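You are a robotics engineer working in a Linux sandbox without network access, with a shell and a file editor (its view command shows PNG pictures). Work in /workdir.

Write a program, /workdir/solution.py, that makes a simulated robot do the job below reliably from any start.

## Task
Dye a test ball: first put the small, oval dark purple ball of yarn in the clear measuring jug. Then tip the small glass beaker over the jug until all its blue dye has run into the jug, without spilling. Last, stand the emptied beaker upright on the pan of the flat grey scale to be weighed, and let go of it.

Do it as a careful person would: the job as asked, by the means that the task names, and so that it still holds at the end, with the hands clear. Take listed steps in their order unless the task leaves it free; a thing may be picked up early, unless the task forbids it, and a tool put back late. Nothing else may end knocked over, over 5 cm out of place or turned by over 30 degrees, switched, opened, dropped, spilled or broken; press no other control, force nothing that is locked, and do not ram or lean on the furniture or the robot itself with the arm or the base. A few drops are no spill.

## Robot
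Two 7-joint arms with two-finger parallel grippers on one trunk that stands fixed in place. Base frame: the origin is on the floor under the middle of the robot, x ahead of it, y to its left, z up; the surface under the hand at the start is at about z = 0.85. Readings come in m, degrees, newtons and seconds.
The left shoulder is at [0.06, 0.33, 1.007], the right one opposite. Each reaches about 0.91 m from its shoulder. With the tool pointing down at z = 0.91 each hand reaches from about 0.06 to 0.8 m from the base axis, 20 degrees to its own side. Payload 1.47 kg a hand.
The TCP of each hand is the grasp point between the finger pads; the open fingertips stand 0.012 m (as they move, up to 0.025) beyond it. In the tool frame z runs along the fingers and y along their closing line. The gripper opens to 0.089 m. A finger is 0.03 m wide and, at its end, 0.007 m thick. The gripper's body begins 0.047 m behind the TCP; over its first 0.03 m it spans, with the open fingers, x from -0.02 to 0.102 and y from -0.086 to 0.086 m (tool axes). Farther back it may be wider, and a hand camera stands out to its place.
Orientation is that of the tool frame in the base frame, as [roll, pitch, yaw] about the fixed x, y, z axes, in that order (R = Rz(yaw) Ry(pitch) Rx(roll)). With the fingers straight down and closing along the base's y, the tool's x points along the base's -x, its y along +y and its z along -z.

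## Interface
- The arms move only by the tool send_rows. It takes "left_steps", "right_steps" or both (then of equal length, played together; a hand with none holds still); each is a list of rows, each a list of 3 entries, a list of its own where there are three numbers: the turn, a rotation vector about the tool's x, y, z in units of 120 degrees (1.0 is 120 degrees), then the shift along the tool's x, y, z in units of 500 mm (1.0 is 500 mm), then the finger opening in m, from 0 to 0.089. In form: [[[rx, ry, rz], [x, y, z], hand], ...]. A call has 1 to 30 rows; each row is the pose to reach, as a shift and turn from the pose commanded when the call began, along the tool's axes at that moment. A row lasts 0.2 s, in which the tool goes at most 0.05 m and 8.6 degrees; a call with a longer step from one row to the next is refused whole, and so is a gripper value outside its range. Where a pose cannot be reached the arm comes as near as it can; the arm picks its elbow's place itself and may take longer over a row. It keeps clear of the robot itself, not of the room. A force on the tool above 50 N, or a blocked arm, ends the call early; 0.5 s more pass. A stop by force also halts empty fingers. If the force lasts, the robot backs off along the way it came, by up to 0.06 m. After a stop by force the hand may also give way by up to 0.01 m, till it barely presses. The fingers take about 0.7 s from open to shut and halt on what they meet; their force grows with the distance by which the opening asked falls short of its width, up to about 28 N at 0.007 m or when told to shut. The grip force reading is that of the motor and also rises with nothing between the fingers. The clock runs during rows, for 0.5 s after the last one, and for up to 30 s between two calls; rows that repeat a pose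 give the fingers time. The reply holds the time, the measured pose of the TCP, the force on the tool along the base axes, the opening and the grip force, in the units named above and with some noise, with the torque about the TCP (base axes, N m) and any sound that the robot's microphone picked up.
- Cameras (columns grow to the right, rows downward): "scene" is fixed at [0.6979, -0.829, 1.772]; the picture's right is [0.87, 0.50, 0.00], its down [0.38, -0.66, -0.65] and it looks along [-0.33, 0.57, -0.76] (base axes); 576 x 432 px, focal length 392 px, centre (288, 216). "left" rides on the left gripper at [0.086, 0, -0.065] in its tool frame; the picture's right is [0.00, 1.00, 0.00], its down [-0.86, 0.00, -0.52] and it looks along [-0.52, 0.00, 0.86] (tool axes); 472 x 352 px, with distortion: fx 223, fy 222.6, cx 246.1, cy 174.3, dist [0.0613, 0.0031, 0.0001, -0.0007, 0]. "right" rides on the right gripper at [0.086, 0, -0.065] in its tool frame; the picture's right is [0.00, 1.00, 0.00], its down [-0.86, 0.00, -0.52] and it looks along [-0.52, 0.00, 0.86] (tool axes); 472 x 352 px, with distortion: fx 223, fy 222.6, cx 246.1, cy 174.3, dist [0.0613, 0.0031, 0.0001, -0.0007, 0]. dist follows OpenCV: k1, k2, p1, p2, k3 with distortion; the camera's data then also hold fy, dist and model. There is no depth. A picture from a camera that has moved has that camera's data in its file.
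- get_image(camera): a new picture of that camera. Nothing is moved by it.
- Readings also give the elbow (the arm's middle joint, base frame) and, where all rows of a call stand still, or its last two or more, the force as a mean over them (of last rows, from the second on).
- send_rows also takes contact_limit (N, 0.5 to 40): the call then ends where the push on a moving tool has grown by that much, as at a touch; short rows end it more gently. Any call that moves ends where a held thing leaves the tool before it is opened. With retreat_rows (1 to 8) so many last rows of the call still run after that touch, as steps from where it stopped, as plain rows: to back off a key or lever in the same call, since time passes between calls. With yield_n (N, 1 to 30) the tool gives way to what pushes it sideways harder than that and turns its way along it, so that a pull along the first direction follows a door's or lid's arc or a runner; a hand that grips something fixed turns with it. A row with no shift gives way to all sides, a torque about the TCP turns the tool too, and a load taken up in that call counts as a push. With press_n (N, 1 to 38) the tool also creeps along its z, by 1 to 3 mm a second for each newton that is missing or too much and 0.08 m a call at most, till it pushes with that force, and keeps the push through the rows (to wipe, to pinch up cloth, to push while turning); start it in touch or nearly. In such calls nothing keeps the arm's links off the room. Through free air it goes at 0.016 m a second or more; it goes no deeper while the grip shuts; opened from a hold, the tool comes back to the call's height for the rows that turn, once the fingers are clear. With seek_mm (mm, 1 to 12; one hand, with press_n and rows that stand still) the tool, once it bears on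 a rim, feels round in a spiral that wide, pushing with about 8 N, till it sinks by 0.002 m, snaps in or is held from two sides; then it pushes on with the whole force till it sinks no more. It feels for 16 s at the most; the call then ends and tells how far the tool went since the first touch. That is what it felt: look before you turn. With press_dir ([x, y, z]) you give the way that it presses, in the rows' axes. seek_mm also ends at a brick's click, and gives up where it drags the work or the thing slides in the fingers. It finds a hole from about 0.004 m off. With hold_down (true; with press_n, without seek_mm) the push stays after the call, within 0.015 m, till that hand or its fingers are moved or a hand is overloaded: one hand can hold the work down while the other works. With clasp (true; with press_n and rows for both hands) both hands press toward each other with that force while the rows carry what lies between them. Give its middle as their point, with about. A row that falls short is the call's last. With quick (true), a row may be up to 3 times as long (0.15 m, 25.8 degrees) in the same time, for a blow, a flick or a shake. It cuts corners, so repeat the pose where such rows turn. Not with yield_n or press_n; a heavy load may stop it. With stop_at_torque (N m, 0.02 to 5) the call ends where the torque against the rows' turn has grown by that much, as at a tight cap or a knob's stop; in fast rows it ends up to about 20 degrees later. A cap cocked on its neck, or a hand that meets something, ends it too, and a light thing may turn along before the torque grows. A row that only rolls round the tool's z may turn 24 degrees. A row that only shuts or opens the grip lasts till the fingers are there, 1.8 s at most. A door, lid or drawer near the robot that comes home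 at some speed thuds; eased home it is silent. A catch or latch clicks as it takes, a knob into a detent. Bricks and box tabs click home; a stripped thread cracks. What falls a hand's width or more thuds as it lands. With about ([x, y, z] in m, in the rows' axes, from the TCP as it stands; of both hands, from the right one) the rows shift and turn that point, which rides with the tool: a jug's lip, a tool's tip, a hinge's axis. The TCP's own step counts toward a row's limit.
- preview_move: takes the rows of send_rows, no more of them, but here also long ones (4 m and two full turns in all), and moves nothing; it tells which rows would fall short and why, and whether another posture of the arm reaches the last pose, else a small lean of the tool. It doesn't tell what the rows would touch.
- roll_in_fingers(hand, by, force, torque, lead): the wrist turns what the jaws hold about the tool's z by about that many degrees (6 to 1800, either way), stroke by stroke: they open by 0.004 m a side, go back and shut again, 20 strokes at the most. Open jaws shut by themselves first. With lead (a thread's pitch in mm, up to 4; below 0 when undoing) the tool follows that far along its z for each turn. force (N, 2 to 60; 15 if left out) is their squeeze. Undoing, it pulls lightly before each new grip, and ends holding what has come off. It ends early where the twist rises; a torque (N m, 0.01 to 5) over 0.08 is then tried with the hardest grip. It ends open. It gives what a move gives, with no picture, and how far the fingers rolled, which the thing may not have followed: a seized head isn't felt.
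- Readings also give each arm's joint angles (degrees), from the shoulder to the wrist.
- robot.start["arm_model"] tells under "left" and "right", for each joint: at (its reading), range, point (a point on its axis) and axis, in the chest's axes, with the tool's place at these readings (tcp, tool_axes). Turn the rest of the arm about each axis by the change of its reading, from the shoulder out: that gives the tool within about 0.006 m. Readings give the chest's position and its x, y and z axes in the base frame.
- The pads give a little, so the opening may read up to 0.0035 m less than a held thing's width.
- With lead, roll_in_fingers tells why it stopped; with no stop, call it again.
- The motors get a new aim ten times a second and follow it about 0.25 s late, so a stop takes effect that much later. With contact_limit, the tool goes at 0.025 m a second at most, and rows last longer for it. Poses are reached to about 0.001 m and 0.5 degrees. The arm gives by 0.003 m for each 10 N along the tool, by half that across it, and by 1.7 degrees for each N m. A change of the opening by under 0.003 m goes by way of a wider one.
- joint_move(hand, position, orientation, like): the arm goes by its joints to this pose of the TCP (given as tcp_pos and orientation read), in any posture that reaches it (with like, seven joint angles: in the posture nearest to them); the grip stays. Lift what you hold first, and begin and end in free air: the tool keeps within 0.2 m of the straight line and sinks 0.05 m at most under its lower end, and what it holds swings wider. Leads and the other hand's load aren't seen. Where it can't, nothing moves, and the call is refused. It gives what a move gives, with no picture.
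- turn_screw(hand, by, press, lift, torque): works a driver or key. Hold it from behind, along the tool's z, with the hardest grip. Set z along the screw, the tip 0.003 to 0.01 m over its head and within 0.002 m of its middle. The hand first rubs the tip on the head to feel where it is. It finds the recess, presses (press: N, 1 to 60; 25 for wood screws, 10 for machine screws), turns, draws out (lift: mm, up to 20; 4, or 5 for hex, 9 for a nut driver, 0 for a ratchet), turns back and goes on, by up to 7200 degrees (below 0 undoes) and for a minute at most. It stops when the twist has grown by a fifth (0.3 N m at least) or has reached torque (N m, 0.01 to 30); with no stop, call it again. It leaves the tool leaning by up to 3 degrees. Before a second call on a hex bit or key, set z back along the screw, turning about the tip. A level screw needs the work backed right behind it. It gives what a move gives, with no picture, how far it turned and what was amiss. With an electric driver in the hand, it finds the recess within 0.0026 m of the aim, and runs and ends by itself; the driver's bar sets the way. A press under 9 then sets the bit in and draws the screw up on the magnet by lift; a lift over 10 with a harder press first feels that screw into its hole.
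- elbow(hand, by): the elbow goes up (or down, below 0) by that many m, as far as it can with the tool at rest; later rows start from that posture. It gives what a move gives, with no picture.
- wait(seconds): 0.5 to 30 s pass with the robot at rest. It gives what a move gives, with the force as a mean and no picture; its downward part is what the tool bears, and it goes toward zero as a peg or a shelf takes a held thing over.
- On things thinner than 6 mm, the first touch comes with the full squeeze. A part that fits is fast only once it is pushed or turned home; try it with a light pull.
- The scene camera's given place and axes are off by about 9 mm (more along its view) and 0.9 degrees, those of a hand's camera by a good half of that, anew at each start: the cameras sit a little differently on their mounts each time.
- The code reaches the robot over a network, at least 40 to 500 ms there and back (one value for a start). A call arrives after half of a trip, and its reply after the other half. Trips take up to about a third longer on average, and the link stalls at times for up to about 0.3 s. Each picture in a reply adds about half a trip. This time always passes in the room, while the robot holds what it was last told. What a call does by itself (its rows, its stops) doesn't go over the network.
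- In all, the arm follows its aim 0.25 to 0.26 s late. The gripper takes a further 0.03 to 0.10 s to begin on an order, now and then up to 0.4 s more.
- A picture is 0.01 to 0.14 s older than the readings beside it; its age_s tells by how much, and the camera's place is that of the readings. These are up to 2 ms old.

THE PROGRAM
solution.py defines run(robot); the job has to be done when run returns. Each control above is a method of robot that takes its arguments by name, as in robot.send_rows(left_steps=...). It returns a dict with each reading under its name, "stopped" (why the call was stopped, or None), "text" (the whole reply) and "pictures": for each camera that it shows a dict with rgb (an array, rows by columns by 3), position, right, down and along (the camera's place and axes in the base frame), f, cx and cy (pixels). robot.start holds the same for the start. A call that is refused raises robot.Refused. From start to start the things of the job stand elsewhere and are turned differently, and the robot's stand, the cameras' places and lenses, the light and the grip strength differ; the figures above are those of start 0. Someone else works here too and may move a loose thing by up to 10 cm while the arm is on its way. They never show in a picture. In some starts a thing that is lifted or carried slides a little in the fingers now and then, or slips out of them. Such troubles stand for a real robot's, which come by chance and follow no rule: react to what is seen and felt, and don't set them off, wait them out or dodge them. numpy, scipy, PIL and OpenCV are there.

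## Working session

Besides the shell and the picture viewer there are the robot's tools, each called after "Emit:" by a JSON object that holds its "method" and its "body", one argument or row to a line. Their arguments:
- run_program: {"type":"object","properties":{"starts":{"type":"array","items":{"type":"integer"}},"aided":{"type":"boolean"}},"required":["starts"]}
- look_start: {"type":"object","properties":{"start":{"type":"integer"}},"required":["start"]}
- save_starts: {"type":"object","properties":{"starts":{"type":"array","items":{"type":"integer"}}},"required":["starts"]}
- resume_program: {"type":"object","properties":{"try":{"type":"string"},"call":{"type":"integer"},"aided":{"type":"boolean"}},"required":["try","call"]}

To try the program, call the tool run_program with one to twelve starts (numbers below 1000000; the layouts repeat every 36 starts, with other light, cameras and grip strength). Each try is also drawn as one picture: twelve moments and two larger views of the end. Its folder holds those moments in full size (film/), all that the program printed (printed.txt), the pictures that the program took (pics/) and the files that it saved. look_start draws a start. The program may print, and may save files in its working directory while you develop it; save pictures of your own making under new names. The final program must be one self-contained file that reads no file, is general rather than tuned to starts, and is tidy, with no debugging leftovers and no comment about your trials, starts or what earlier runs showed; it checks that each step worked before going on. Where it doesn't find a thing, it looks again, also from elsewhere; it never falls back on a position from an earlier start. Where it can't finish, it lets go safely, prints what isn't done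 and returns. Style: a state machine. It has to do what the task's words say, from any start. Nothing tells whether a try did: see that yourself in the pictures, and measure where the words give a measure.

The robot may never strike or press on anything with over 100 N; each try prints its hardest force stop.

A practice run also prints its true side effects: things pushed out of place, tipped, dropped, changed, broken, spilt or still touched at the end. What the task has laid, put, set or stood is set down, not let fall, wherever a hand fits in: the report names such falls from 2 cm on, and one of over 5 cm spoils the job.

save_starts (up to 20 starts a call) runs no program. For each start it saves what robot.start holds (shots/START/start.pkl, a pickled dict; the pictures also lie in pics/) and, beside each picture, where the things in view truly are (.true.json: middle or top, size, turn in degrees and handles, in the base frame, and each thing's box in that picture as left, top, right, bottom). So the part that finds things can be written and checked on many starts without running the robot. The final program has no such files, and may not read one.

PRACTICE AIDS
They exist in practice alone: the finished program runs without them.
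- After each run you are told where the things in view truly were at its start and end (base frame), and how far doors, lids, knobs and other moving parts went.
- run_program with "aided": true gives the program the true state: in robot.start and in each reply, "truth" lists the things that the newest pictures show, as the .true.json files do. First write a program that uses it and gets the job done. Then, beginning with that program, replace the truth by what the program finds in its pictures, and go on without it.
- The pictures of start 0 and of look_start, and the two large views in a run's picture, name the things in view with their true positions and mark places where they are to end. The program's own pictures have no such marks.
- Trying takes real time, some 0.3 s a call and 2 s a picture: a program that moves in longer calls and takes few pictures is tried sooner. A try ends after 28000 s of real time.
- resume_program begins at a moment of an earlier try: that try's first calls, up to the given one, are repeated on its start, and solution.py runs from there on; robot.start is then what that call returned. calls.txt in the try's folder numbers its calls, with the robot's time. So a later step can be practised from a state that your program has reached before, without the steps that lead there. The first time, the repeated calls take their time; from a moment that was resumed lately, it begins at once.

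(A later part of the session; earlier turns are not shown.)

```bash
cd /workdir; cat > show.py <<'E'
import pickle, json, glob, sys
import numpy as np
for s in range(36):
    d=pickle.load(open(f'shots/{s}/start.pkl','rb'))
    T={}
    vis={}
    for c in ['scene','left','right']:
        for t in json.load(open(f'shots/{s}/pics/000_{c}.true.json'))['things']:
            T[t['name']]=t
            vis.setdefault(t['name'],'')
            vis[t['name']]+=c[0]
    print(s,'L',d['left_tcp_pos'],d['left_orientation'],'R',d['right_tcp_pos'],d['right_orientation'],'chest',d['chest position'],'cam',d['pictures']['scene']['position'],d['pictures']['scene']['f'],d['pictures']['left']['f'])
    for n,t in T.items():
        print('    ',n,vis[n],{k:v for k,v in t.items() if k not in('name','box')})
E
python3 show.py
```

```text
0 L [0.32, -0.0109, 1.2712] [-180.0, 0.0, 180.0] R [0.2356, -0.2169, 1.3194] [180.0, 0.0, 180.0] chest [-0.0002, -0.0001, 1.0071] cam [ 0.6979 -0.829   1.772 ] 391.7 223.0
     damson yarn ball slr {'centre': [0.384, 0.23, 0.869], 'size': [0.04, 0.04, 0.067], 'yaw': -90.0, 'tilt': 90, 'foot_top_z': [0.845, 0.894]}
     measuring jug slr {'centre': [0.265, -0.119, 0.922], 'size': [0.173, 0.12, 0.145], 'yaw': 160.0, 'tilt': 0, 'foot_top_z': [0.85, 0.995], 'handles': [[0.189, -0.092, 0.93]]}
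     dye beaker slr {'centre': [0.367, -0.368, 0.897], 'size': [0.075, 0.071, 0.095], 'yaw': -24.0, 'tilt': 0, 'foot_top_z': [0.85, 0.945]}
     yarn scale pan slr {'top': [0.608, -0.449, 0.868], 'size': [0.146, 0.14], 'yaw': -86.0}
1 L [0.3508, 0.1741, 1.246] [180.0, 0.0, -180.0] R [0.3116, -0.0747, 1.246] [180.0, 0.0, 180.0] chest [-0.0003, -0.0001, 1.0071] cam [1.0084 0.3567 1.8343] 547.2 223.0
     damson yarn ball slr {'centre': [0.434, 0.33, 0.869], 'size': [0.04, 0.04, 0.067], 'yaw': -90.0, 'tilt': 90, 'foot_top_z': [0.845, 0.894]}
     measuring jug slr {'centre': [0.398, 0.144, 0.922], 'size': [0.173, 0.12, 0.145], 'yaw': -127.0, 'tilt': 0, 'foot_top_z': [0.85, 0.995], 'handles': [[0.35, 0.08, 0.93]]}
     dye beaker slr {'centre': [0.34, -0.038, 0.897], 'size': [0.075, 0.071, 0.095], 'yaw': -41.0, 'tilt': 0, 'foot_top_z': [0.85, 0.945]}
     yarn scale pan slr {'top': [0.658, -0.349, 0.868], 'size': [0.146, 0.14], 'yaw': -86.0}
2 L [0.2862, 0.1435, 1.3105] [-179.8, 0.1, 180.0] R [0.3051, -0.0981, 1.2705] [180.0, 0.0, -180.0] chest [0.0001, -0.0, 1.007] cam [ 0.9094 -0.4546  1.886 ] 361.6 223.0
     damson yarn ball slr {'centre': [0.384, 0.28, 0.869], 'size': [0.04, 0.04, 0.067], 'yaw': -90.0, 'tilt': 90, 'foot_top_z': [0.845, 0.894]}
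     measuring jug slr {'centre': [0.348, 0.114, 0.922], 'size': [0.173, 0.12, 0.145], 'yaw': -11.0, 'tilt': 0, 'foot_top_z': [0.85, 0.995], 'handles': [[0.427, 0.099, 0.93]]}
     dye beaker slr {'centre': [0.246, -0.047, 0.897], 'size': [0.075, 0.071, 0.095], 'yaw': -156.0, 'tilt': 0, 'foot_top_z': [0.85, 0.945]}
     yarn scale pan slr {'top': [0.608, -0.399, 0.868], 'size': [0.146, 0.14], 'yaw': -86.0}
3 L [0.2595, 0.1877, 1.2957] [-180.0, 0.0, 180.0] R [0.3271, -0.33, 1.2959] [180.0, 0.0, -180.0] chest [-0.0001, 0.0001, 1.0069] cam [ 1.0033 -0.4895  1.8017] 357.6 223.0
     damson yarn ball slr {'centre': [0.433, 0.33, 0.869], 'size': [0.04, 0.04, 0.067], 'yaw': -90.0, 'tilt': 90, 'foot_top_z': [0.845, 0.894]}
     measuring jug slr {'centre': [0.363, 0.189, 0.922], 'size': [0.173, 0.12, 0.145], 'yaw': -5.0, 'tilt': 0, 'foot_top_z': [0.85, 0.995], 'handles': [[0.443, 0.181, 0.93]]}
     dye beaker slr {'centre': [0.358, -0.021, 0.897], 'size': [0.075, 0.071, 0.095], 'yaw': -123.0, 'tilt': 0, 'foot_top_z': [0.85, 0.945]}
     yarn scale pan slr {'top': [0.658, -0.349, 0.868], 'size': [0.146, 0.14], 'yaw': -86.0}
4 L [0.3076, 0.0892, 1.2462] [180.0, 0.0, -180.0] R [0.3141, -0.2334, 1.2892] [-180.0, 0.0, 180.0] chest [-0.0, -0.0001, 1.0069] cam [ 0.5951 -0.7702  1.8996] 392.3 223.0
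     damson yarn ball slr {'centre': [0.433, 0.23, 0.869], 'size': [0.04, 0.04, 0.067], 'yaw': -90.0, 'tilt': 90, 'foot_top_z': [0.845, 0.894]}
     measuring jug slr {'centre': [0.298, 0.054, 0.922], 'size': [0.173, 0.12, 0.145], 'yaw': 2.0, 'tilt': 0, 'foot_top_z': [0.85, 0.995], 'handles': [[0.378, 0.057, 0.93]]}
     dye beaker slr {'centre': [0.526, -0.21, 0.897], 'size': [0.075, 0.071, 0.095], 'yaw': -129.0, 'tilt': 0, 'foot_top_z': [0.85, 0.945]}
     yarn scale pan slr {'top': [0.658, -0.449, 0.868], 'size': [0.146, 0.14], 'yaw': -86.0}
5 L [0.3021, 0.1066, 1.2994] [-180.0, 0.0, 180.0] R [0.3522, -0.1712, 1.246] [-180.0, 0.0, 180.0] chest [0.0, 0.0001, 1.0071] cam [0.8716 0.3518 1.941 ] 527.8 223.0
     damson yarn ball slr {'centre': [0.483, 0.28, 0.869], 'size': [0.04, 0.04, 0.067], 'yaw': -90.0, 'tilt': 90, 'foot_top_z': [0.845, 0.894]}
     measuring jug slr {'centre': [0.358, 0.147, 0.922], 'size': [0.173, 0.12, 0.145], 'yaw': 101.0, 'tilt': 0, 'foot_top_z': [0.85, 0.995], 'handles': [[0.343, 0.226, 0.93]]}
     dye beaker slr {'centre': [0.42, -0.356, 0.897], 'size': [0.075, 0.071, 0.095], 'yaw': 44.0, 'tilt': 0, 'foot_top_z': [0.85, 0.945]}
     yarn scale pan slr {'top': [0.708, -0.399, 0.868], 'size': [0.146, 0.14], 'yaw': -86.0}
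6 L [0.371, 0.1255, 1.2461] [-180.0, 0.0, -180.0] R [0.3617, -0.1498, 1.246] [180.0, 0.0, 180.0] chest [-0.0, 0.0002, 1.007] cam [0.8374 0.5461 1.7595] 537.8 223.0
     damson yarn ball slr {'centre': [0.384, 0.28, 0.869], 'size': [0.04, 0.04, 0.067], 'yaw': -90.0, 'tilt': 90, 'foot_top_z': [0.845, 0.894]}
     measuring jug slr {'centre': [0.272, 0.102, 0.922], 'size': [0.173, 0.12, 0.145], 'yaw': -86.0, 'tilt': 0, 'foot_top_z': [0.85, 0.995], 'handles': [[0.277, 0.022, 0.93]]}
     dye beaker slr {'centre': [0.209, -0.244, 0.897], 'size': [0.075, 0.071, 0.095], 'yaw': 22.0, 'tilt': 0, 'foot_top_z': [0.85, 0.945]}
     yarn scale pan slr {'top': [0.608, -0.399, 0.868], 'size': [0.146, 0.14], 'yaw': -86.0}
     navy yarn ball slr {'centre': [0.556, 0.026, 0.873], 'size': [0.048, 0.048, 0.09], 'yaw': -173.0, 'tilt': 90, 'foot_top_z': [0.844, 0.902]}
7 L [0.3474, 0.1808, 1.246] [180.0, 0.0, -180.0] R [0.3097, -0.0824, 1.246] [-180.0, 0.0, -180.0] chest [-0.0001, 0.0, 1.0071] cam [0.9812 0.1666 1.8765] 562.8 223.0
     damson yarn ball slr {'centre': [0.384, 0.28, 0.869], 'size': [0.04, 0.04, 0.067], 'yaw': -90.0, 'tilt': 90, 'foot_top_z': [0.845, 0.894]}
     measuring jug slr {'centre': [0.442, 0.119, 0.922], 'size': [0.173, 0.12, 0.145], 'yaw': -95.0, 'tilt': 0, 'foot_top_z': [0.85, 0.995], 'handles': [[0.435, 0.039, 0.93]]}
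     dye beaker slr {'centre': [0.264, 0.002, 0.897], 'size': [0.075, 0.071, 0.095], 'yaw': 129.0, 'tilt': 0, 'foot_top_z': [0.85, 0.945]}
     yarn scale pan slr {'top': [0.608, -0.399, 0.868], 'size': [0.146, 0.14], 'yaw': -86.0}
8 L [0.3176, 0.0422, 1.3227] [180.0, 0.0, 180.0] R [0.2972, -0.2549, 1.2923] [180.0, 0.0, 180.0] chest [0.0001, -0.0, 1.0069] cam [1.092  0.444  1.6307] 500.6 223.0
     damson yarn ball slr {'centre': [0.434, 0.23, 0.869], 'size': [0.04, 0.04, 0.067], 'yaw': -90.0, 'tilt': 90, 'foot_top_z': [0.845, 0.894]}
     measuring jug slr {'centre': [0.341, 0.015, 0.922], 'size': [0.173, 0.12, 0.145], 'yaw': 19.0, 'tilt': 0, 'foot_top_z': [0.85, 0.995], 'handles': [[0.417, 0.041, 0.93]]}
     dye beaker slr {'centre': [0.353, -0.263, 0.897], 'size': [0.075, 0.071, 0.095], 'yaw': 34.0, 'tilt': 0, 'foot_top_z': [0.85, 0.945]}
     yarn scale pan slr {'top': [0.658, -0.449, 0.868], 'size': [0.146, 0.14], 'yaw': -86.0}
9 L [0.3097, 0.0818, 1.2459] [180.0, 0.0, 180.0] R [0.3343, -0.2038, 1.246] [-180.0, 0.0, -180.0] chest [-0.0001, 0.0001, 1.0068] cam [ 0.9954 -0.6717  1.6988] 380.2 223.0
     damson yarn ball slr {'centre': [0.434, 0.28, 0.869], 'size': [0.04, 0.04, 0.067], 'yaw': -90.0, 'tilt': 90, 'foot_top_z': [0.845, 0.894]}
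     measuring jug slr {'centre': [0.468, -0.03, 0.922], 'size': [0.173, 0.12, 0.145], 'yaw': -93.0, 'tilt': 0, 'foot_top_z': [0.85, 0.995], 'handles': [[0.463, -0.11, 0.93]]}
     dye beaker slr {'centre': [0.285, -0.055, 0.897], 'size': [0.075, 0.071, 0.095], 'yaw': 98.0, 'tilt': 0, 'foot_top_z': [0.85, 0.945]}
     yarn scale pan slr {'top': [0.658, -0.399, 0.868], 'size': [0.146, 0.14], 'yaw': -86.0}
10 L [0.3002, 0.1125, 1.2975] [180.0, 0.0, 180.0] R [0.3731, -0.119, 1.2459] [180.0, 0.0, 180.0] chest [-0.0001, 0.0001, 1.0071] cam [ 0.8312 -0.3814  1.9462] 358.4 223.0
     damson yarn ball slr {'centre': [0.384, 0.33, 0.869], 'size': [0.04, 0.04, 0.067], 'yaw': -90.0, 'tilt': 90, 'foot_top_z': [0.845, 0.894]}
     measuring jug slr {'centre': [0.283, 0.102, 0.922], 'size': [0.173, 0.12, 0.145], 'yaw': -112.0, 'tilt': 0, 'foot_top_z': [0.85, 0.995], 'handles': [[0.253, 0.028, 0.93]]}
     dye beaker slr {'centre': [0.388, -0.134, 0.897], 'size': [0.075, 0.071, 0.095], 'yaw': -111.0, 'tilt': 0, 'foot_top_z': [0.85, 0.945]}
     yarn scale pan slr {'top': [0.608, -0.349, 0.868], 'size': [0.146, 0.14], 'yaw': -86.0}
11 L [0.3161, 0.052, 1.2461] [180.0, 0.0, -180.0] R [0.3267, -0.2155, 1.246] [-180.0, 0.0, -180.0] chest [-0.0002, 0.0001, 1.0072] cam [0.9399 0.4424 1.7885] 519.4 223.0
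     damson yarn ball slr {'centre': [0.433, 0.23, 0.869], 'size': [0.04, 0.04, 0.067], 'yaw': -90.0, 'tilt': 90, 'foot_top_z': [0.845, 0.894]}
     measuring jug slr {'centre': [0.392, -0.001, 0.922], 'size': [0.173, 0.12, 0.145], 'yaw': 52.0, 'tilt': 0, 'foot_top_z': [0.85, 0.995], 'handles': [[0.442, 0.063, 0.93]]}
     dye beaker slr {'centre': [0.485, -0.276, 0.897], 'size': [0.075, 0.071, 0.095], 'yaw': -109.0, 'tilt': 0, 'foot_top_z': [0.85, 0.945]}
     yarn scale pan slr {'top': [0.658, -0.449, 0.868], 'size': [0.146, 0.14], 'yaw': -86.0}
12 L [0.363, 0.1471, 1.246] [180.0, 0.0, 180.0] R [0.3375, -0.1985, 1.2459] [-180.0, 0.0, 180.0] chest [-0.0, -0.0, 1.007] cam [ 0.7054 -0.7614  1.8339] 390.2 223.0
     damson yarn ball slr {'centre': [0.483, 0.28, 0.869], 'size': [0.04, 0.04, 0.067], 'yaw': -90.0, 'tilt': 90, 'foot_top_z': [0.845, 0.894]}
     measuring jug slr {'centre': [0.384, 0.041, 0.922], 'size': [0.173, 0.12, 0.145], 'yaw': 55.0, 'tilt': 0, 'foot_top_z': [0.85, 0.995], 'handles': [[0.43, 0.107, 0.93]]}
     dye beaker slr {'centre': [0.598, -0.158, 0.897], 'size': [0.075, 0.071, 0.095], 'yaw': -164.0, 'tilt': 0, 'foot_top_z': [0.85, 0.945]}
     yarn scale pan slr {'top': [0.708, -0.399, 0.868], 'size': [0.146, 0.14], 'yaw': -86.0}
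13 L [0.3132, 0.0671, 1.2459] [180.0, 0.0, -180.0] R [0.2788, -0.1582, 1.2916] [-180.0, 0.0, -180.0] chest [0.0001, -0.0001, 1.0071] cam [ 0.6521 -0.8973  1.6797] 404.9 223.0
     damson yarn ball slr {'centre': [0.434, 0.28, 0.869], 'size': [0.04, 0.04, 0.067], 'yaw': -90.0, 'tilt': 90, 'foot_top_z': [0.845, 0.894]}
     measuring jug slr {'centre': [0.461, -0.085, 0.922], 'size': [0.173, 0.12, 0.145], 'yaw': -92.0, 'tilt': 0, 'foot_top_z': [0.85, 0.995], 'handles': [[0.458, -0.165, 0.93]]}
     dye beaker slr {'centre': [0.295, -0.187, 0.897], 'size': [0.075, 0.071, 0.095], 'yaw': 90.0, 'tilt': 0, 'foot_top_z': [0.85, 0.945]}
     yarn scale pan slr {'top': [0.658, -0.399, 0.868], 'size': [0.146, 0.14], 'yaw': -86.0}
14 L [0.3717, 0.1237, 1.246] [180.0, 0.0, 180.0] R [0.325, -0.2184, 1.2459] [180.0, 0.0, -180.0] chest [0.0002, -0.0001, 1.0071] cam [0.7166 0.6351 1.7723] 569.1 223.0
     damson yarn ball slr {'centre': [0.434, 0.28, 0.869], 'size': [0.04, 0.04, 0.067], 'yaw': -90.0, 'tilt': 90, 'foot_top_z': [0.845, 0.894]}
     measuring jug slr {'centre': [0.438, 0.001, 0.922], 'size': [0.173, 0.12, 0.145], 'yaw': -47.0, 'tilt': 0, 'foot_top_z': [0.85, 0.995], 'handles': [[0.493, -0.057, 0.93]]}
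     dye beaker slr {'centre': [0.329, -0.193, 0.897], 'size': [0.075, 0.071, 0.095], 'yaw': -177.0, 'tilt': 0, 'foot_top_z': [0.85, 0.945]}
     yarn scale pan slr {'top': [0.658, -0.399, 0.868], 'size': [0.146, 0.14], 'yaw': -86.0}
15 L [0.2994, 0.1136, 1.2922] [-180.0, 0.0, -180.0] R [0.3474, -0.1808, 1.2461] [-180.0, 0.0, 180.0] chest [0.0004, -0.0001, 1.0071] cam [0.8253 0.9542 1.877 ] 593.5 223.0
     damson yarn ball slr {'centre': [0.434, 0.28, 0.869], 'size': [0.04, 0.04, 0.067], 'yaw': -90.0, 'tilt': 90, 'foot_top_z': [0.845, 0.894]}
     measuring jug slr {'centre': [0.4, 0.119, 0.922], 'size': [0.173, 0.12, 0.145], 'yaw': 99.0, 'tilt': 0, 'foot_top_z': [0.85, 0.995], 'handles': [[0.388, 0.199, 0.93]]}
     dye beaker slr {'centre': [0.539, -0.2, 0.897], 'size': [0.075, 0.071, 0.095], 'yaw': 71.0, 'tilt': 0, 'foot_top_z': [0.85, 0.945]}
     yarn scale pan slr {'top': [0.658, -0.399, 0.868], 'size': [0.146, 0.14], 'yaw': -86.0}
16 L [0.3482, 0.1794, 1.2459] [180.0, 0.0, -180.0] R [0.3714, -0.1236, 1.246] [180.0, 0.0, 180.0] chest [-0.0001, 0.0001, 1.0072] cam [0.84   0.4256 1.9356] 546.1 223.0
     damson yarn ball slr {'centre': [0.484, 0.33, 0.869], 'size': [0.04, 0.04, 0.067], 'yaw': -90.0, 'tilt': 90, 'foot_top_z': [0.845, 0.894]}
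     measuring jug slr {'centre': [0.38, 0.064, 0.922], 'size': [0.173, 0.12, 0.145], 'yaw': -152.0, 'tilt': 0, 'foot_top_z': [0.85, 0.995], 'handles': [[0.309, 0.026, 0.93]]}
     dye beaker slr {'centre': [0.499, -0.163, 0.897], 'size': [0.075, 0.071, 0.095], 'yaw': -177.0, 'tilt': 0, 'foot_top_z': [0.85, 0.945]}
     yarn scale pan slr {'top': [0.708, -0.349, 0.868], 'size': [0.146, 0.14], 'yaw': -86.0}
17 L [0.3128, 0.07, 1.246] [-180.0, 0.0, 180.0] R [0.3381, -0.1979, 1.246] [180.0, 0.0, 180.0] chest [-0.0001, -0.0, 1.0068] cam [ 0.9573 -0.4232  1.8675] 364.2 223.0
     damson yarn ball slr {'centre': [0.383, 0.28, 0.869], 'size': [0.04, 0.04, 0.067], 'yaw': -90.0, 'tilt': 90, 'foot_top_z': [0.845, 0.894]}
     measuring jug slr {'centre': [0.26, -0.007, 0.922], 'size': [0.173, 0.12, 0.145], 'yaw': 90.0, 'tilt': 0, 'foot_top_z': [0.85, 0.995], 'handles': [[0.26, 0.073, 0.93]]}
     dye beaker slr {'centre': [0.505, -0.183, 0.897], 'size': [0.075, 0.071, 0.095], 'yaw': -160.0, 'tilt': 0, 'foot_top_z': [0.85, 0.945]}
     yarn scale pan slr {'top': [0.608, -0.399, 0.868], 'size': [0.146, 0.14], 'yaw': -86.0}
     navy yarn ball slr {'centre': [0.556, 0.026, 0.873], 'size': [0.048, 0.048, 0.09], 'yaw': -173.0, 'tilt': 90, 'foot_top_z': [0.844, 0.902]}
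18 L [0.3653, 0.1409, 1.2462] [180.0, 0.0, -180.0] R [0.3574, -0.1597, 1.2461] [180.0, 0.1, -180.0] chest [0.0001, 0.0, 1.007] cam [ 1.1231 -0.145   1.8814] 427.2 223.0
     damson yarn ball slr {'centre': [0.484, 0.28, 0.869], 'size': [0.04, 0.04, 0.067], 'yaw': -90.0, 'tilt': 90, 'foot_top_z': [0.845, 0.894]}
     measuring jug slr {'centre': [0.41, 0.11, 0.922], 'size': [0.173, 0.12, 0.145], 'yaw': 27.0, 'tilt': 0, 'foot_top_z': [0.85, 0.995], 'handles': [[0.482, 0.147, 0.93]]}
     dye beaker slr {'centre': [0.385, -0.055, 0.897], 'size': [0.075, 0.071, 0.095], 'yaw': 86.0, 'tilt': 0, 'foot_top_z': [0.85, 0.945]}
     yarn scale pan slr {'top': [0.708, -0.399, 0.868], 'size': [0.146, 0.14], 'yaw': -86.0}
19 L [0.3697, 0.1288, 1.2461] [180.0, 0.0, -180.0] R [0.2993, -0.1141, 1.2681] [-180.0, 0.0, -180.0] chest [-0.0002, -0.0001, 1.0069] cam [0.9898 0.4897 1.7151] 523.0 223.0
     damson yarn ball slr {'centre': [0.433, 0.28, 0.869], 'size': [0.04, 0.04, 0.067], 'yaw': -90.0, 'tilt': 90, 'foot_top_z': [0.845, 0.894]}
     measuring jug slr {'centre': [0.414, 0.062, 0.922], 'size': [0.173, 0.12, 0.145], 'yaw': -9.0, 'tilt': 0, 'foot_top_z': [0.85, 0.995], 'handles': [[0.494, 0.05, 0.93]]}
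     dye beaker slr {'centre': [0.561, -0.145, 0.897], 'size': [0.075, 0.071, 0.095], 'yaw': -26.0, 'tilt': 0, 'foot_top_z': [0.85, 0.945]}
     yarn scale pan slr {'top': [0.658, -0.399, 0.868], 'size': [0.146, 0.14], 'yaw': -86.0}
20 L [0.4616, 0.0334, 1.2458] [-180.0, 0.0, -180.0] R [0.2551, -0.1939, 1.3027] [180.0, 0.0, -180.0] chest [-0.0, 0.0002, 1.0071] cam [ 0.893  -0.5214  1.8682] 358.9 223.0
     damson yarn ball slr {'centre': [0.384, 0.28, 0.869], 'size': [0.04, 0.04, 0.067], 'yaw': -90.0, 'tilt': 90, 'foot_top_z': [0.845, 0.894]}
     measuring jug slr {'centre': [0.254, -0.036, 0.922], 'size': [0.173, 0.12, 0.145], 'yaw': -136.0, 'tilt': 0, 'foot_top_z': [0.85, 0.995], 'handles': [[0.197, -0.092, 0.93]]}
     dye beaker slr {'centre': [0.381, -0.289, 0.897], 'size': [0.075, 0.071, 0.095], 'yaw': -63.0, 'tilt': 0, 'foot_top_z': [0.85, 0.945]}
     yarn scale pan slr {'top': [0.608, -0.399, 0.868], 'size': [0.146, 0.14], 'yaw': -86.0}
     navy yarn ball slr {'centre': [0.556, 0.026, 0.873], 'size': [0.048, 0.048, 0.09], 'yaw': -173.0, 'tilt': 90, 'foot_top_z': [0.844, 0.902]}
     silver marl yarn cop slr {'centre': [0.687, 0.032, 0.919], 'size': [0.051, 0.051, 0.287], 'yaw': 83.0, 'tilt': 95, 'foot_top_z': [0.88, 0.958]}
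     shaggy cream yarn cop slr {'centre': [0.686, 0.102, 0.901], 'size': [0.073, 0.073, 0.296], 'yaw': 66.0, 'tilt': 104, 'foot_top_z': [0.821, 0.98]}
     denim heather yarn cop slr {'centre': [0.655, -0.015, 0.875], 'size': [0.052, 0.052, 0.227], 'yaw': -70.0, 'tilt': 90, 'foot_top_z': [0.843, 0.907]}
21 L [0.3123, 0.0706, 1.2832] [-180.0, 0.1, -179.9] R [0.3541, -0.167, 1.2461] [180.0, 0.0, 180.0] chest [-0.0, 0.0001, 1.007] cam [0.9808 0.2206 1.8644] 523.7 223.0
     damson yarn ball slr {'centre': [0.384, 0.28, 0.869], 'size': [0.04, 0.04, 0.067], 'yaw': -90.0, 'tilt': 90, 'foot_top_z': [0.845, 0.894]}
     measuring jug slr {'centre': [0.365, 0.061, 0.922], 'size': [0.173, 0.12, 0.145], 'yaw': 13.0, 'tilt': 0, 'foot_top_z': [0.85, 0.995], 'handles': [[0.443, 0.08, 0.93]]}
     dye beaker slr {'centre': [0.261, -0.232, 0.897], 'size': [0.075, 0.071, 0.095], 'yaw': 136.0, 'tilt': 0, 'foot_top_z': [0.85, 0.945]}
     yarn scale pan slr {'top': [0.608, -0.399, 0.868], 'size': [0.146, 0.14], 'yaw': -86.0}
22 L [0.3734, 0.1173, 1.246] [180.0, 0.0, -180.0] R [0.2822, -0.1508, 1.2874] [180.0, 0.0, -180.0] chest [0.0002, -0.0, 1.0069] cam [ 0.769  -0.9992  2.0843] 521.1 223.0
     damson yarn ball slr {'centre': [0.484, 0.28, 0.869], 'size': [0.04, 0.04, 0.067], 'yaw': -90.0, 'tilt': 90, 'foot_top_z': [0.845, 0.894]}
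     measuring jug slr {'centre': [0.47, 0.021, 0.922], 'size': [0.173, 0.12, 0.145], 'yaw': -167.0, 'tilt': 0, 'foot_top_z': [0.85, 0.995], 'handles': [[0.391, 0.003, 0.93]]}
     dye beaker slr {'centre': [0.37, -0.314, 0.897], 'size': [0.075, 0.071, 0.095], 'yaw': -20.0, 'tilt': 0, 'foot_top_z': [0.85, 0.945]}
     yarn scale pan slr {'top': [0.708, -0.399, 0.868], 'size': [0.146, 0.14], 'yaw': -86.0}
23 L [0.306, 0.0944, 1.2462] [-180.0, 0.0, -180.0] R [0.3348, -0.2032, 1.246] [180.0, 0.0, -180.0] chest [0.0, 0.0, 1.0069] cam [ 0.927  -0.4505  1.8481] 355.7 223.0
     damson yarn ball slr {'centre': [0.384, 0.33, 0.869], 'size': [0.04, 0.04, 0.067], 'yaw': -90.0, 'tilt': 90, 'foot_top_z': [0.845, 0.894]}
     measuring jug slr {'centre': [0.239, 0.062, 0.922], 'size': [0.173, 0.12, 0.145], 'yaw': 78.0, 'tilt': 0, 'foot_top_z': [0.85, 0.995], 'handles': [[0.256, 0.141, 0.93]]}
     dye beaker slr {'centre': [0.398, -0.225, 0.897], 'size': [0.075, 0.071, 0.095], 'yaw': -89.0, 'tilt': 0, 'foot_top_z': [0.85, 0.945]}
     yarn scale pan slr {'top': [0.608, -0.349, 0.868], 'size': [0.146, 0.14], 'yaw': -86.0}
     navy yarn ball slr {'centre': [0.556, 0.076, 0.873], 'size': [0.048, 0.048, 0.09], 'yaw': -173.0, 'tilt': 90, 'foot_top_z': [0.844, 0.902]}
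24 L [0.3063, 0.0937, 1.2666] [180.0, 0.0, 180.0] R [0.3558, -0.1639, 1.2461] [180.0, 0.0, -180.0] chest [0.0, 0.0001, 1.0071] cam [0.9622 0.5764 1.6935] 534.8 223.0
     damson yarn ball slr {'centre': [0.483, 0.28, 0.869], 'size': [0.04, 0.04, 0.067], 'yaw': -90.0, 'tilt': 90, 'foot_top_z': [0.845, 0.894]}
     measuring jug slr {'centre': [0.382, 0.074, 0.922], 'size': [0.173, 0.12, 0.145], 'yaw': -164.0, 'tilt': 0, 'foot_top_z': [0.85, 0.995], 'handles': [[0.305, 0.051, 0.93]]}
     dye beaker slr {'centre': [0.575, -0.191, 0.897], 'size': [0.075, 0.071, 0.095], 'yaw': 6.0, 'tilt': 0, 'foot_top_z': [0.85, 0.945]}
     yarn scale pan slr {'top': [0.708, -0.399, 0.868], 'size': [0.146, 0.14], 'yaw': -86.0}
25 L [0.3137, 0.0657, 1.246] [-180.0, 0.0, -180.0] R [0.2902, -0.1359, 1.3182] [-180.0, 0.0, -180.0] chest [-0.0, 0.0001, 1.007] cam [ 1.0309 -0.75    1.6293] 362.5 223.0
     damson yarn ball slr {'centre': [0.433, 0.23, 0.869], 'size': [0.04, 0.04, 0.067], 'yaw': -90.0, 'tilt': 90, 'foot_top_z': [0.845, 0.894]}
     measuring jug slr {'centre': [0.338, 0.099, 0.922], 'size': [0.173, 0.12, 0.145], 'yaw': 164.0, 'tilt': 0, 'foot_top_z': [0.85, 0.995], 'handles': [[0.261, 0.121, 0.93]]}
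     dye beaker slr {'centre': [0.385, -0.225, 0.897], 'size': [0.075, 0.071, 0.095], 'yaw': 46.0, 'tilt': 0, 'foot_top_z': [0.85, 0.945]}
     yarn scale pan slr {'top': [0.658, -0.449, 0.868], 'size': [0.146, 0.14], 'yaw': -86.0}
26 L [0.3655, 0.1406, 1.2459] [-180.0, 0.0, 180.0] R [0.3618, -0.1498, 1.2461] [180.0, 0.0, 180.0] chest [-0.0, -0.0001, 1.007] cam [ 1.1363 -0.1367  1.8671] 414.4 223.0
     damson yarn ball slr {'centre': [0.484, 0.33, 0.869], 'size': [0.04, 0.04, 0.067], 'yaw': -90.0, 'tilt': 90, 'foot_top_z': [0.845, 0.894]}
     measuring jug slr {'centre': [0.4, 0.052, 0.922], 'size': [0.173, 0.12, 0.145], 'yaw': -36.0, 'tilt': 0, 'foot_top_z': [0.85, 0.995], 'handles': [[0.465, 0.005, 0.93]]}
     dye beaker slr {'centre': [0.429, -0.322, 0.897], 'size': [0.075, 0.071, 0.095], 'yaw': 119.0, 'tilt': 0, 'foot_top_z': [0.85, 0.945]}
     yarn scale pan slr {'top': [0.708, -0.349, 0.868], 'size': [0.146, 0.14], 'yaw': -86.0}
27 L [0.3045, 0.0997, 1.2911] [-180.0, 0.0, 180.0] R [0.3477, -0.1804, 1.2458] [180.0, 0.0, 180.0] chest [-0.0, -0.0001, 1.0069] cam [0.3942 0.6539 1.7165] 504.2 223.0
     damson yarn ball slr {'centre': [0.433, 0.23, 0.869], 'size': [0.04, 0.04, 0.067], 'yaw': -90.0, 'tilt': 90, 'foot_top_z': [0.845, 0.894]}
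     measuring jug slr {'centre': [0.477, 0.042, 0.922], 'size': [0.173, 0.12, 0.145], 'yaw': 95.0, 'tilt': 0, 'foot_top_z': [0.85, 0.995], 'handles': [[0.47, 0.122, 0.93]]}
     dye beaker slr {'centre': [0.441, -0.146, 0.897], 'size': [0.075, 0.071, 0.095], 'yaw': 69.0, 'tilt': 0, 'foot_top_z': [0.85, 0.945]}
     yarn scale pan slr {'top': [0.658, -0.449, 0.868], 'size': [0.146, 0.14], 'yaw': -86.0}
28 L [0.3074, 0.0901, 1.2459] [180.0, 0.0, 180.0] R [0.2677, -0.1761, 1.3149] [-180.0, 0.0, 180.0] chest [0.0, -0.0001, 1.0071] cam [ 0.7891 -0.6039  1.9195] 369.0 223.0
     damson yarn ball slr {'centre': [0.484, 0.28, 0.869], 'size': [0.04, 0.04, 0.067], 'yaw': -90.0, 'tilt': 90, 'foot_top_z': [0.845, 0.894]}
     measuring jug slr {'centre': [0.449, 0.009, 0.922], 'size': [0.173, 0.12, 0.145], 'yaw': 109.0, 'tilt': 0, 'foot_top_z': [0.85, 0.995], 'handles': [[0.424, 0.085, 0.93]]}
     dye beaker slr {'centre': [0.438, -0.339, 0.897], 'size': [0.075, 0.071, 0.095], 'yaw': -154.0, 'tilt': 0, 'foot_top_z': [0.85, 0.945]}
     yarn scale pan slr {'top': [0.708, -0.399, 0.868], 'size': [0.146, 0.14], 'yaw': -86.0}
29 L [0.462, 0.0192, 1.245] [-179.9, 0.1, 180.0] R [0.3117, -0.2375, 1.2686] [-180.0, -0.1, -180.0] chest [-0.0002, -0.0001, 1.0069] cam [ 1.0668 -0.5132  1.8044] 370.5 223.0
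     damson yarn ball slr {'centre': [0.434, 0.23, 0.869], 'size': [0.04, 0.04, 0.067], 'yaw': -90.0, 'tilt': 90, 'foot_top_z': [0.845, 0.894]}
     measuring jug slr {'centre': [0.34, -0.084, 0.922], 'size': [0.173, 0.12, 0.145], 'yaw': -36.0, 'tilt': 0, 'foot_top_z': [0.85, 0.995], 'handles': [[0.405, -0.131, 0.93]]}
     dye beaker slr {'centre': [0.318, -0.376, 0.897], 'size': [0.075, 0.071, 0.095], 'yaw': 134.0, 'tilt': 0, 'foot_top_z': [0.85, 0.945]}
     yarn scale pan slr {'top': [0.658, -0.449, 0.868], 'size': [0.146, 0.14], 'yaw': -86.0}
     navy yarn ball slr {'centre': [0.606, -0.024, 0.873], 'size': [0.048, 0.048, 0.09], 'yaw': -173.0, 'tilt': 90, 'foot_top_z': [0.844, 0.902]}
     silver marl yarn cop slr {'centre': [0.737, -0.018, 0.919], 'size': [0.051, 0.051, 0.287], 'yaw': 83.0, 'tilt': 95, 'foot_top_z': [0.88, 0.958]}
     shaggy cream yarn cop slr {'centre': [0.736, 0.052, 0.901], 'size': [0.073, 0.073, 0.296], 'yaw': 66.0, 'tilt': 104, 'foot_top_z': [0.821, 0.98]}
30 L [0.3626, 0.1475, 1.2462] [-180.0, 0.0, -180.0] R [0.3539, -0.1677, 1.246] [180.0, 0.0, -180.0] chest [-0.0002, -0.0001, 1.0071] cam [ 0.8875 -0.4981  1.8519] 350.0 223.0
     damson yarn ball slr {'centre': [0.384, 0.33, 0.869], 'size': [0.04, 0.04, 0.067], 'yaw': -90.0, 'tilt': 90, 'foot_top_z': [0.845, 0.894]}
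     measuring jug slr {'centre': [0.245, 0.087, 0.922], 'size': [0.173, 0.12, 0.145], 'yaw': 23.0, 'tilt': 0, 'foot_top_z': [0.85, 0.995], 'handles': [[0.319, 0.118, 0.93]]}
     dye beaker slr {'centre': [0.376, -0.332, 0.897], 'size': [0.075, 0.071, 0.095], 'yaw': 94.0, 'tilt': 0, 'foot_top_z': [0.85, 0.945]}
     yarn scale pan slr {'top': [0.608, -0.349, 0.868], 'size': [0.146, 0.14], 'yaw': -86.0}
     navy yarn ball slr {'centre': [0.556, 0.076, 0.873], 'size': [0.048, 0.048, 0.09], 'yaw': -173.0, 'tilt': 90, 'foot_top_z': [0.844, 0.902]}
31 L [0.3124, 0.0703, 1.2856] [180.0, 0.0, -180.0] R [0.3333, -0.2053, 1.2458] [-180.0, 0.0, -180.0] chest [0.0, 0.0, 1.0068] cam [ 0.8356 -0.775   1.7538] 370.5 223.0
     damson yarn ball slr {'centre': [0.483, 0.28, 0.869], 'size': [0.04, 0.04, 0.067], 'yaw': -90.0, 'tilt': 90, 'foot_top_z': [0.845, 0.894]}
     measuring jug slr {'centre': [0.485, 0.028, 0.922], 'size': [0.173, 0.12, 0.145], 'yaw': 88.0, 'tilt': 0, 'foot_top_z': [0.85, 0.995], 'handles': [[0.488, 0.108, 0.93]]}
     dye beaker slr {'centre': [0.407, -0.281, 0.897], 'size': [0.075, 0.071, 0.095], 'yaw': 75.0, 'tilt': 0, 'foot_top_z': [0.85, 0.945]}
     yarn scale pan slr {'top': [0.708, -0.399, 0.868], 'size': [0.146, 0.14], 'yaw': -86.0}
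32 L [0.3657, 0.1402, 1.2463] [180.0, 0.0, 180.0] R [0.2928, -0.13, 1.294] [180.0, 0.0, -180.0] chest [-0.0001, -0.0001, 1.007] cam [ 0.5574 -0.6582  1.9207] 412.3 223.0
     damson yarn ball slr {'centre': [0.434, 0.33, 0.869], 'size': [0.04, 0.04, 0.067], 'yaw': -90.0, 'tilt': 90, 'foot_top_z': [0.845, 0.894]}
     measuring jug slr {'centre': [0.317, 0.037, 0.922], 'size': [0.173, 0.12, 0.145], 'yaw': -178.0, 'tilt': 0, 'foot_top_z': [0.85, 0.995], 'handles': [[0.237, 0.035, 0.93]]}
     dye beaker slr {'centre': [0.277, -0.099, 0.897], 'size': [0.075, 0.071, 0.095], 'yaw': 38.0, 'tilt': 0, 'foot_top_z': [0.85, 0.945]}
     yarn scale pan slr {'top': [0.658, -0.349, 0.868], 'size': [0.146, 0.14], 'yaw': -86.0}
     navy yarn ball slr {'centre': [0.606, 0.076, 0.873], 'size': [0.048, 0.048, 0.09], 'yaw': -173.0, 'tilt': 90, 'foot_top_z': [0.844, 0.902]}
33 L [0.3023, 0.1062, 1.2923] [180.0, 0.0, 180.0] R [0.3363, -0.2013, 1.2835] [180.0, 0.0, 180.0] chest [0.0001, -0.0001, 1.007] cam [0.6765 0.6792 1.7314] 508.2 223.0
     damson yarn ball slr {'centre': [0.434, 0.28, 0.869], 'size': [0.04, 0.04, 0.067], 'yaw': -90.0, 'tilt': 90, 'foot_top_z': [0.845, 0.894]}
     measuring jug slr {'centre': [0.322, -0.02, 0.922], 'size': [0.173, 0.12, 0.145], 'yaw': 112.0, 'tilt': 0, 'foot_top_z': [0.85, 0.995], 'handles': [[0.292, 0.054, 0.93]]}
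     dye beaker slr {'centre': [0.512, -0.081, 0.897], 'size': [0.075, 0.071, 0.095], 'yaw': -178.0, 'tilt': 0, 'foot_top_z': [0.85, 0.945]}
     yarn scale pan slr {'top': [0.658, -0.399, 0.868], 'size': [0.146, 0.14], 'yaw': -86.0}
34 L [0.3074, 0.09, 1.246] [180.0, 0.0, -180.0] R [0.3476, -0.181, 1.2456] [180.0, -0.1, 180.0] chest [0.0, 0.0001, 1.007] cam [ 1.0042 -0.4647  1.8452] 395.5 223.0
     damson yarn ball slr {'centre': [0.434, 0.28, 0.869], 'size': [0.04, 0.04, 0.067], 'yaw': -90.0, 'tilt': 90, 'foot_top_z': [0.845, 0.894]}
     measuring jug slr {'centre': [0.465, -0.029, 0.922], 'size': [0.173, 0.12, 0.145], 'yaw': 174.0, 'tilt': 0, 'foot_top_z': [0.85, 0.995], 'handles': [[0.386, -0.02, 0.93]]}
     dye beaker slr {'centre': [0.312, 0.034, 0.897], 'size': [0.075, 0.071, 0.095], 'yaw': -175.0, 'tilt': 0, 'foot_top_z': [0.85, 0.945]}
     yarn scale pan slr {'top': [0.658, -0.399, 0.868], 'size': [0.146, 0.14], 'yaw': -86.0}
35 L [0.2967, 0.1213, 1.3043] [-180.0, 0.0, -180.0] R [0.2881, -0.1401, 1.2749] [-180.0, 0.0, 180.0] chest [-0.0, 0.0, 1.007] cam [ 0.7093 -0.7532  1.7948] 369.7 223.0
     damson yarn ball slr {'centre': [0.384, 0.28, 0.869], 'size': [0.04, 0.04, 0.067], 'yaw': -90.0, 'tilt': 90, 'foot_top_z': [0.845, 0.894]}
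     measuring jug slr {'centre': [0.271, 0.067, 0.922], 'size': [0.173, 0.12, 0.145], 'yaw': 169.0, 'tilt': 0, 'foot_top_z': [0.85, 0.995], 'handles': [[0.192, 0.082, 0.93]]}
     dye beaker slr {'centre': [0.556, -0.212, 0.897], 'size': [0.075, 0.071, 0.095], 'yaw': 39.0, 'tilt': 0, 'foot_top_z': [0.85, 0.945]}
     yarn scale pan slr {'top': [0.608, -0.399, 0.868], 'size': [0.146, 0.14], 'yaw': -86.0}
```

```bash
cd /workdir; mkdir -p v; cat > mont.py <<'E'
import pickle, sys, cv2, numpy as np
def mont(ims,cols):
    h=max(i.shape[0] for i in ims); w=max(i.shape[1] for i in ims)
    rows=(len(ims)+cols-1)//cols
    M=np.zeros((rows*h,cols*w,3),np.uint8)
    for k,i in enumerate(ims):
        M[k//cols*h:k//cols*h+i.shape[0],k%cols*w:k%cols*w+i.shape[1]]=i
    return M
if __name__=='__main__':
  for c in ['scene','left','right']:
    for b in range(3):
        ims=[]
        for s in range(b*12,b*12+12):
            im=pickle.load(open(f'shots/{s}/start.pkl','rb'))['pictures'][c]['rgb'][:,:,::-1].copy()
            cv2.putText(im,str(s),(5,25),0,0.8,(0,255,255),2)
            ims.append(im)
        cv2.imwrite(f'v/m_{c}{b}.jpg',mont(ims,4 if c!='scene' else 3),[1,92])
E
python3 mont.py
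```

```text
(no output)
```

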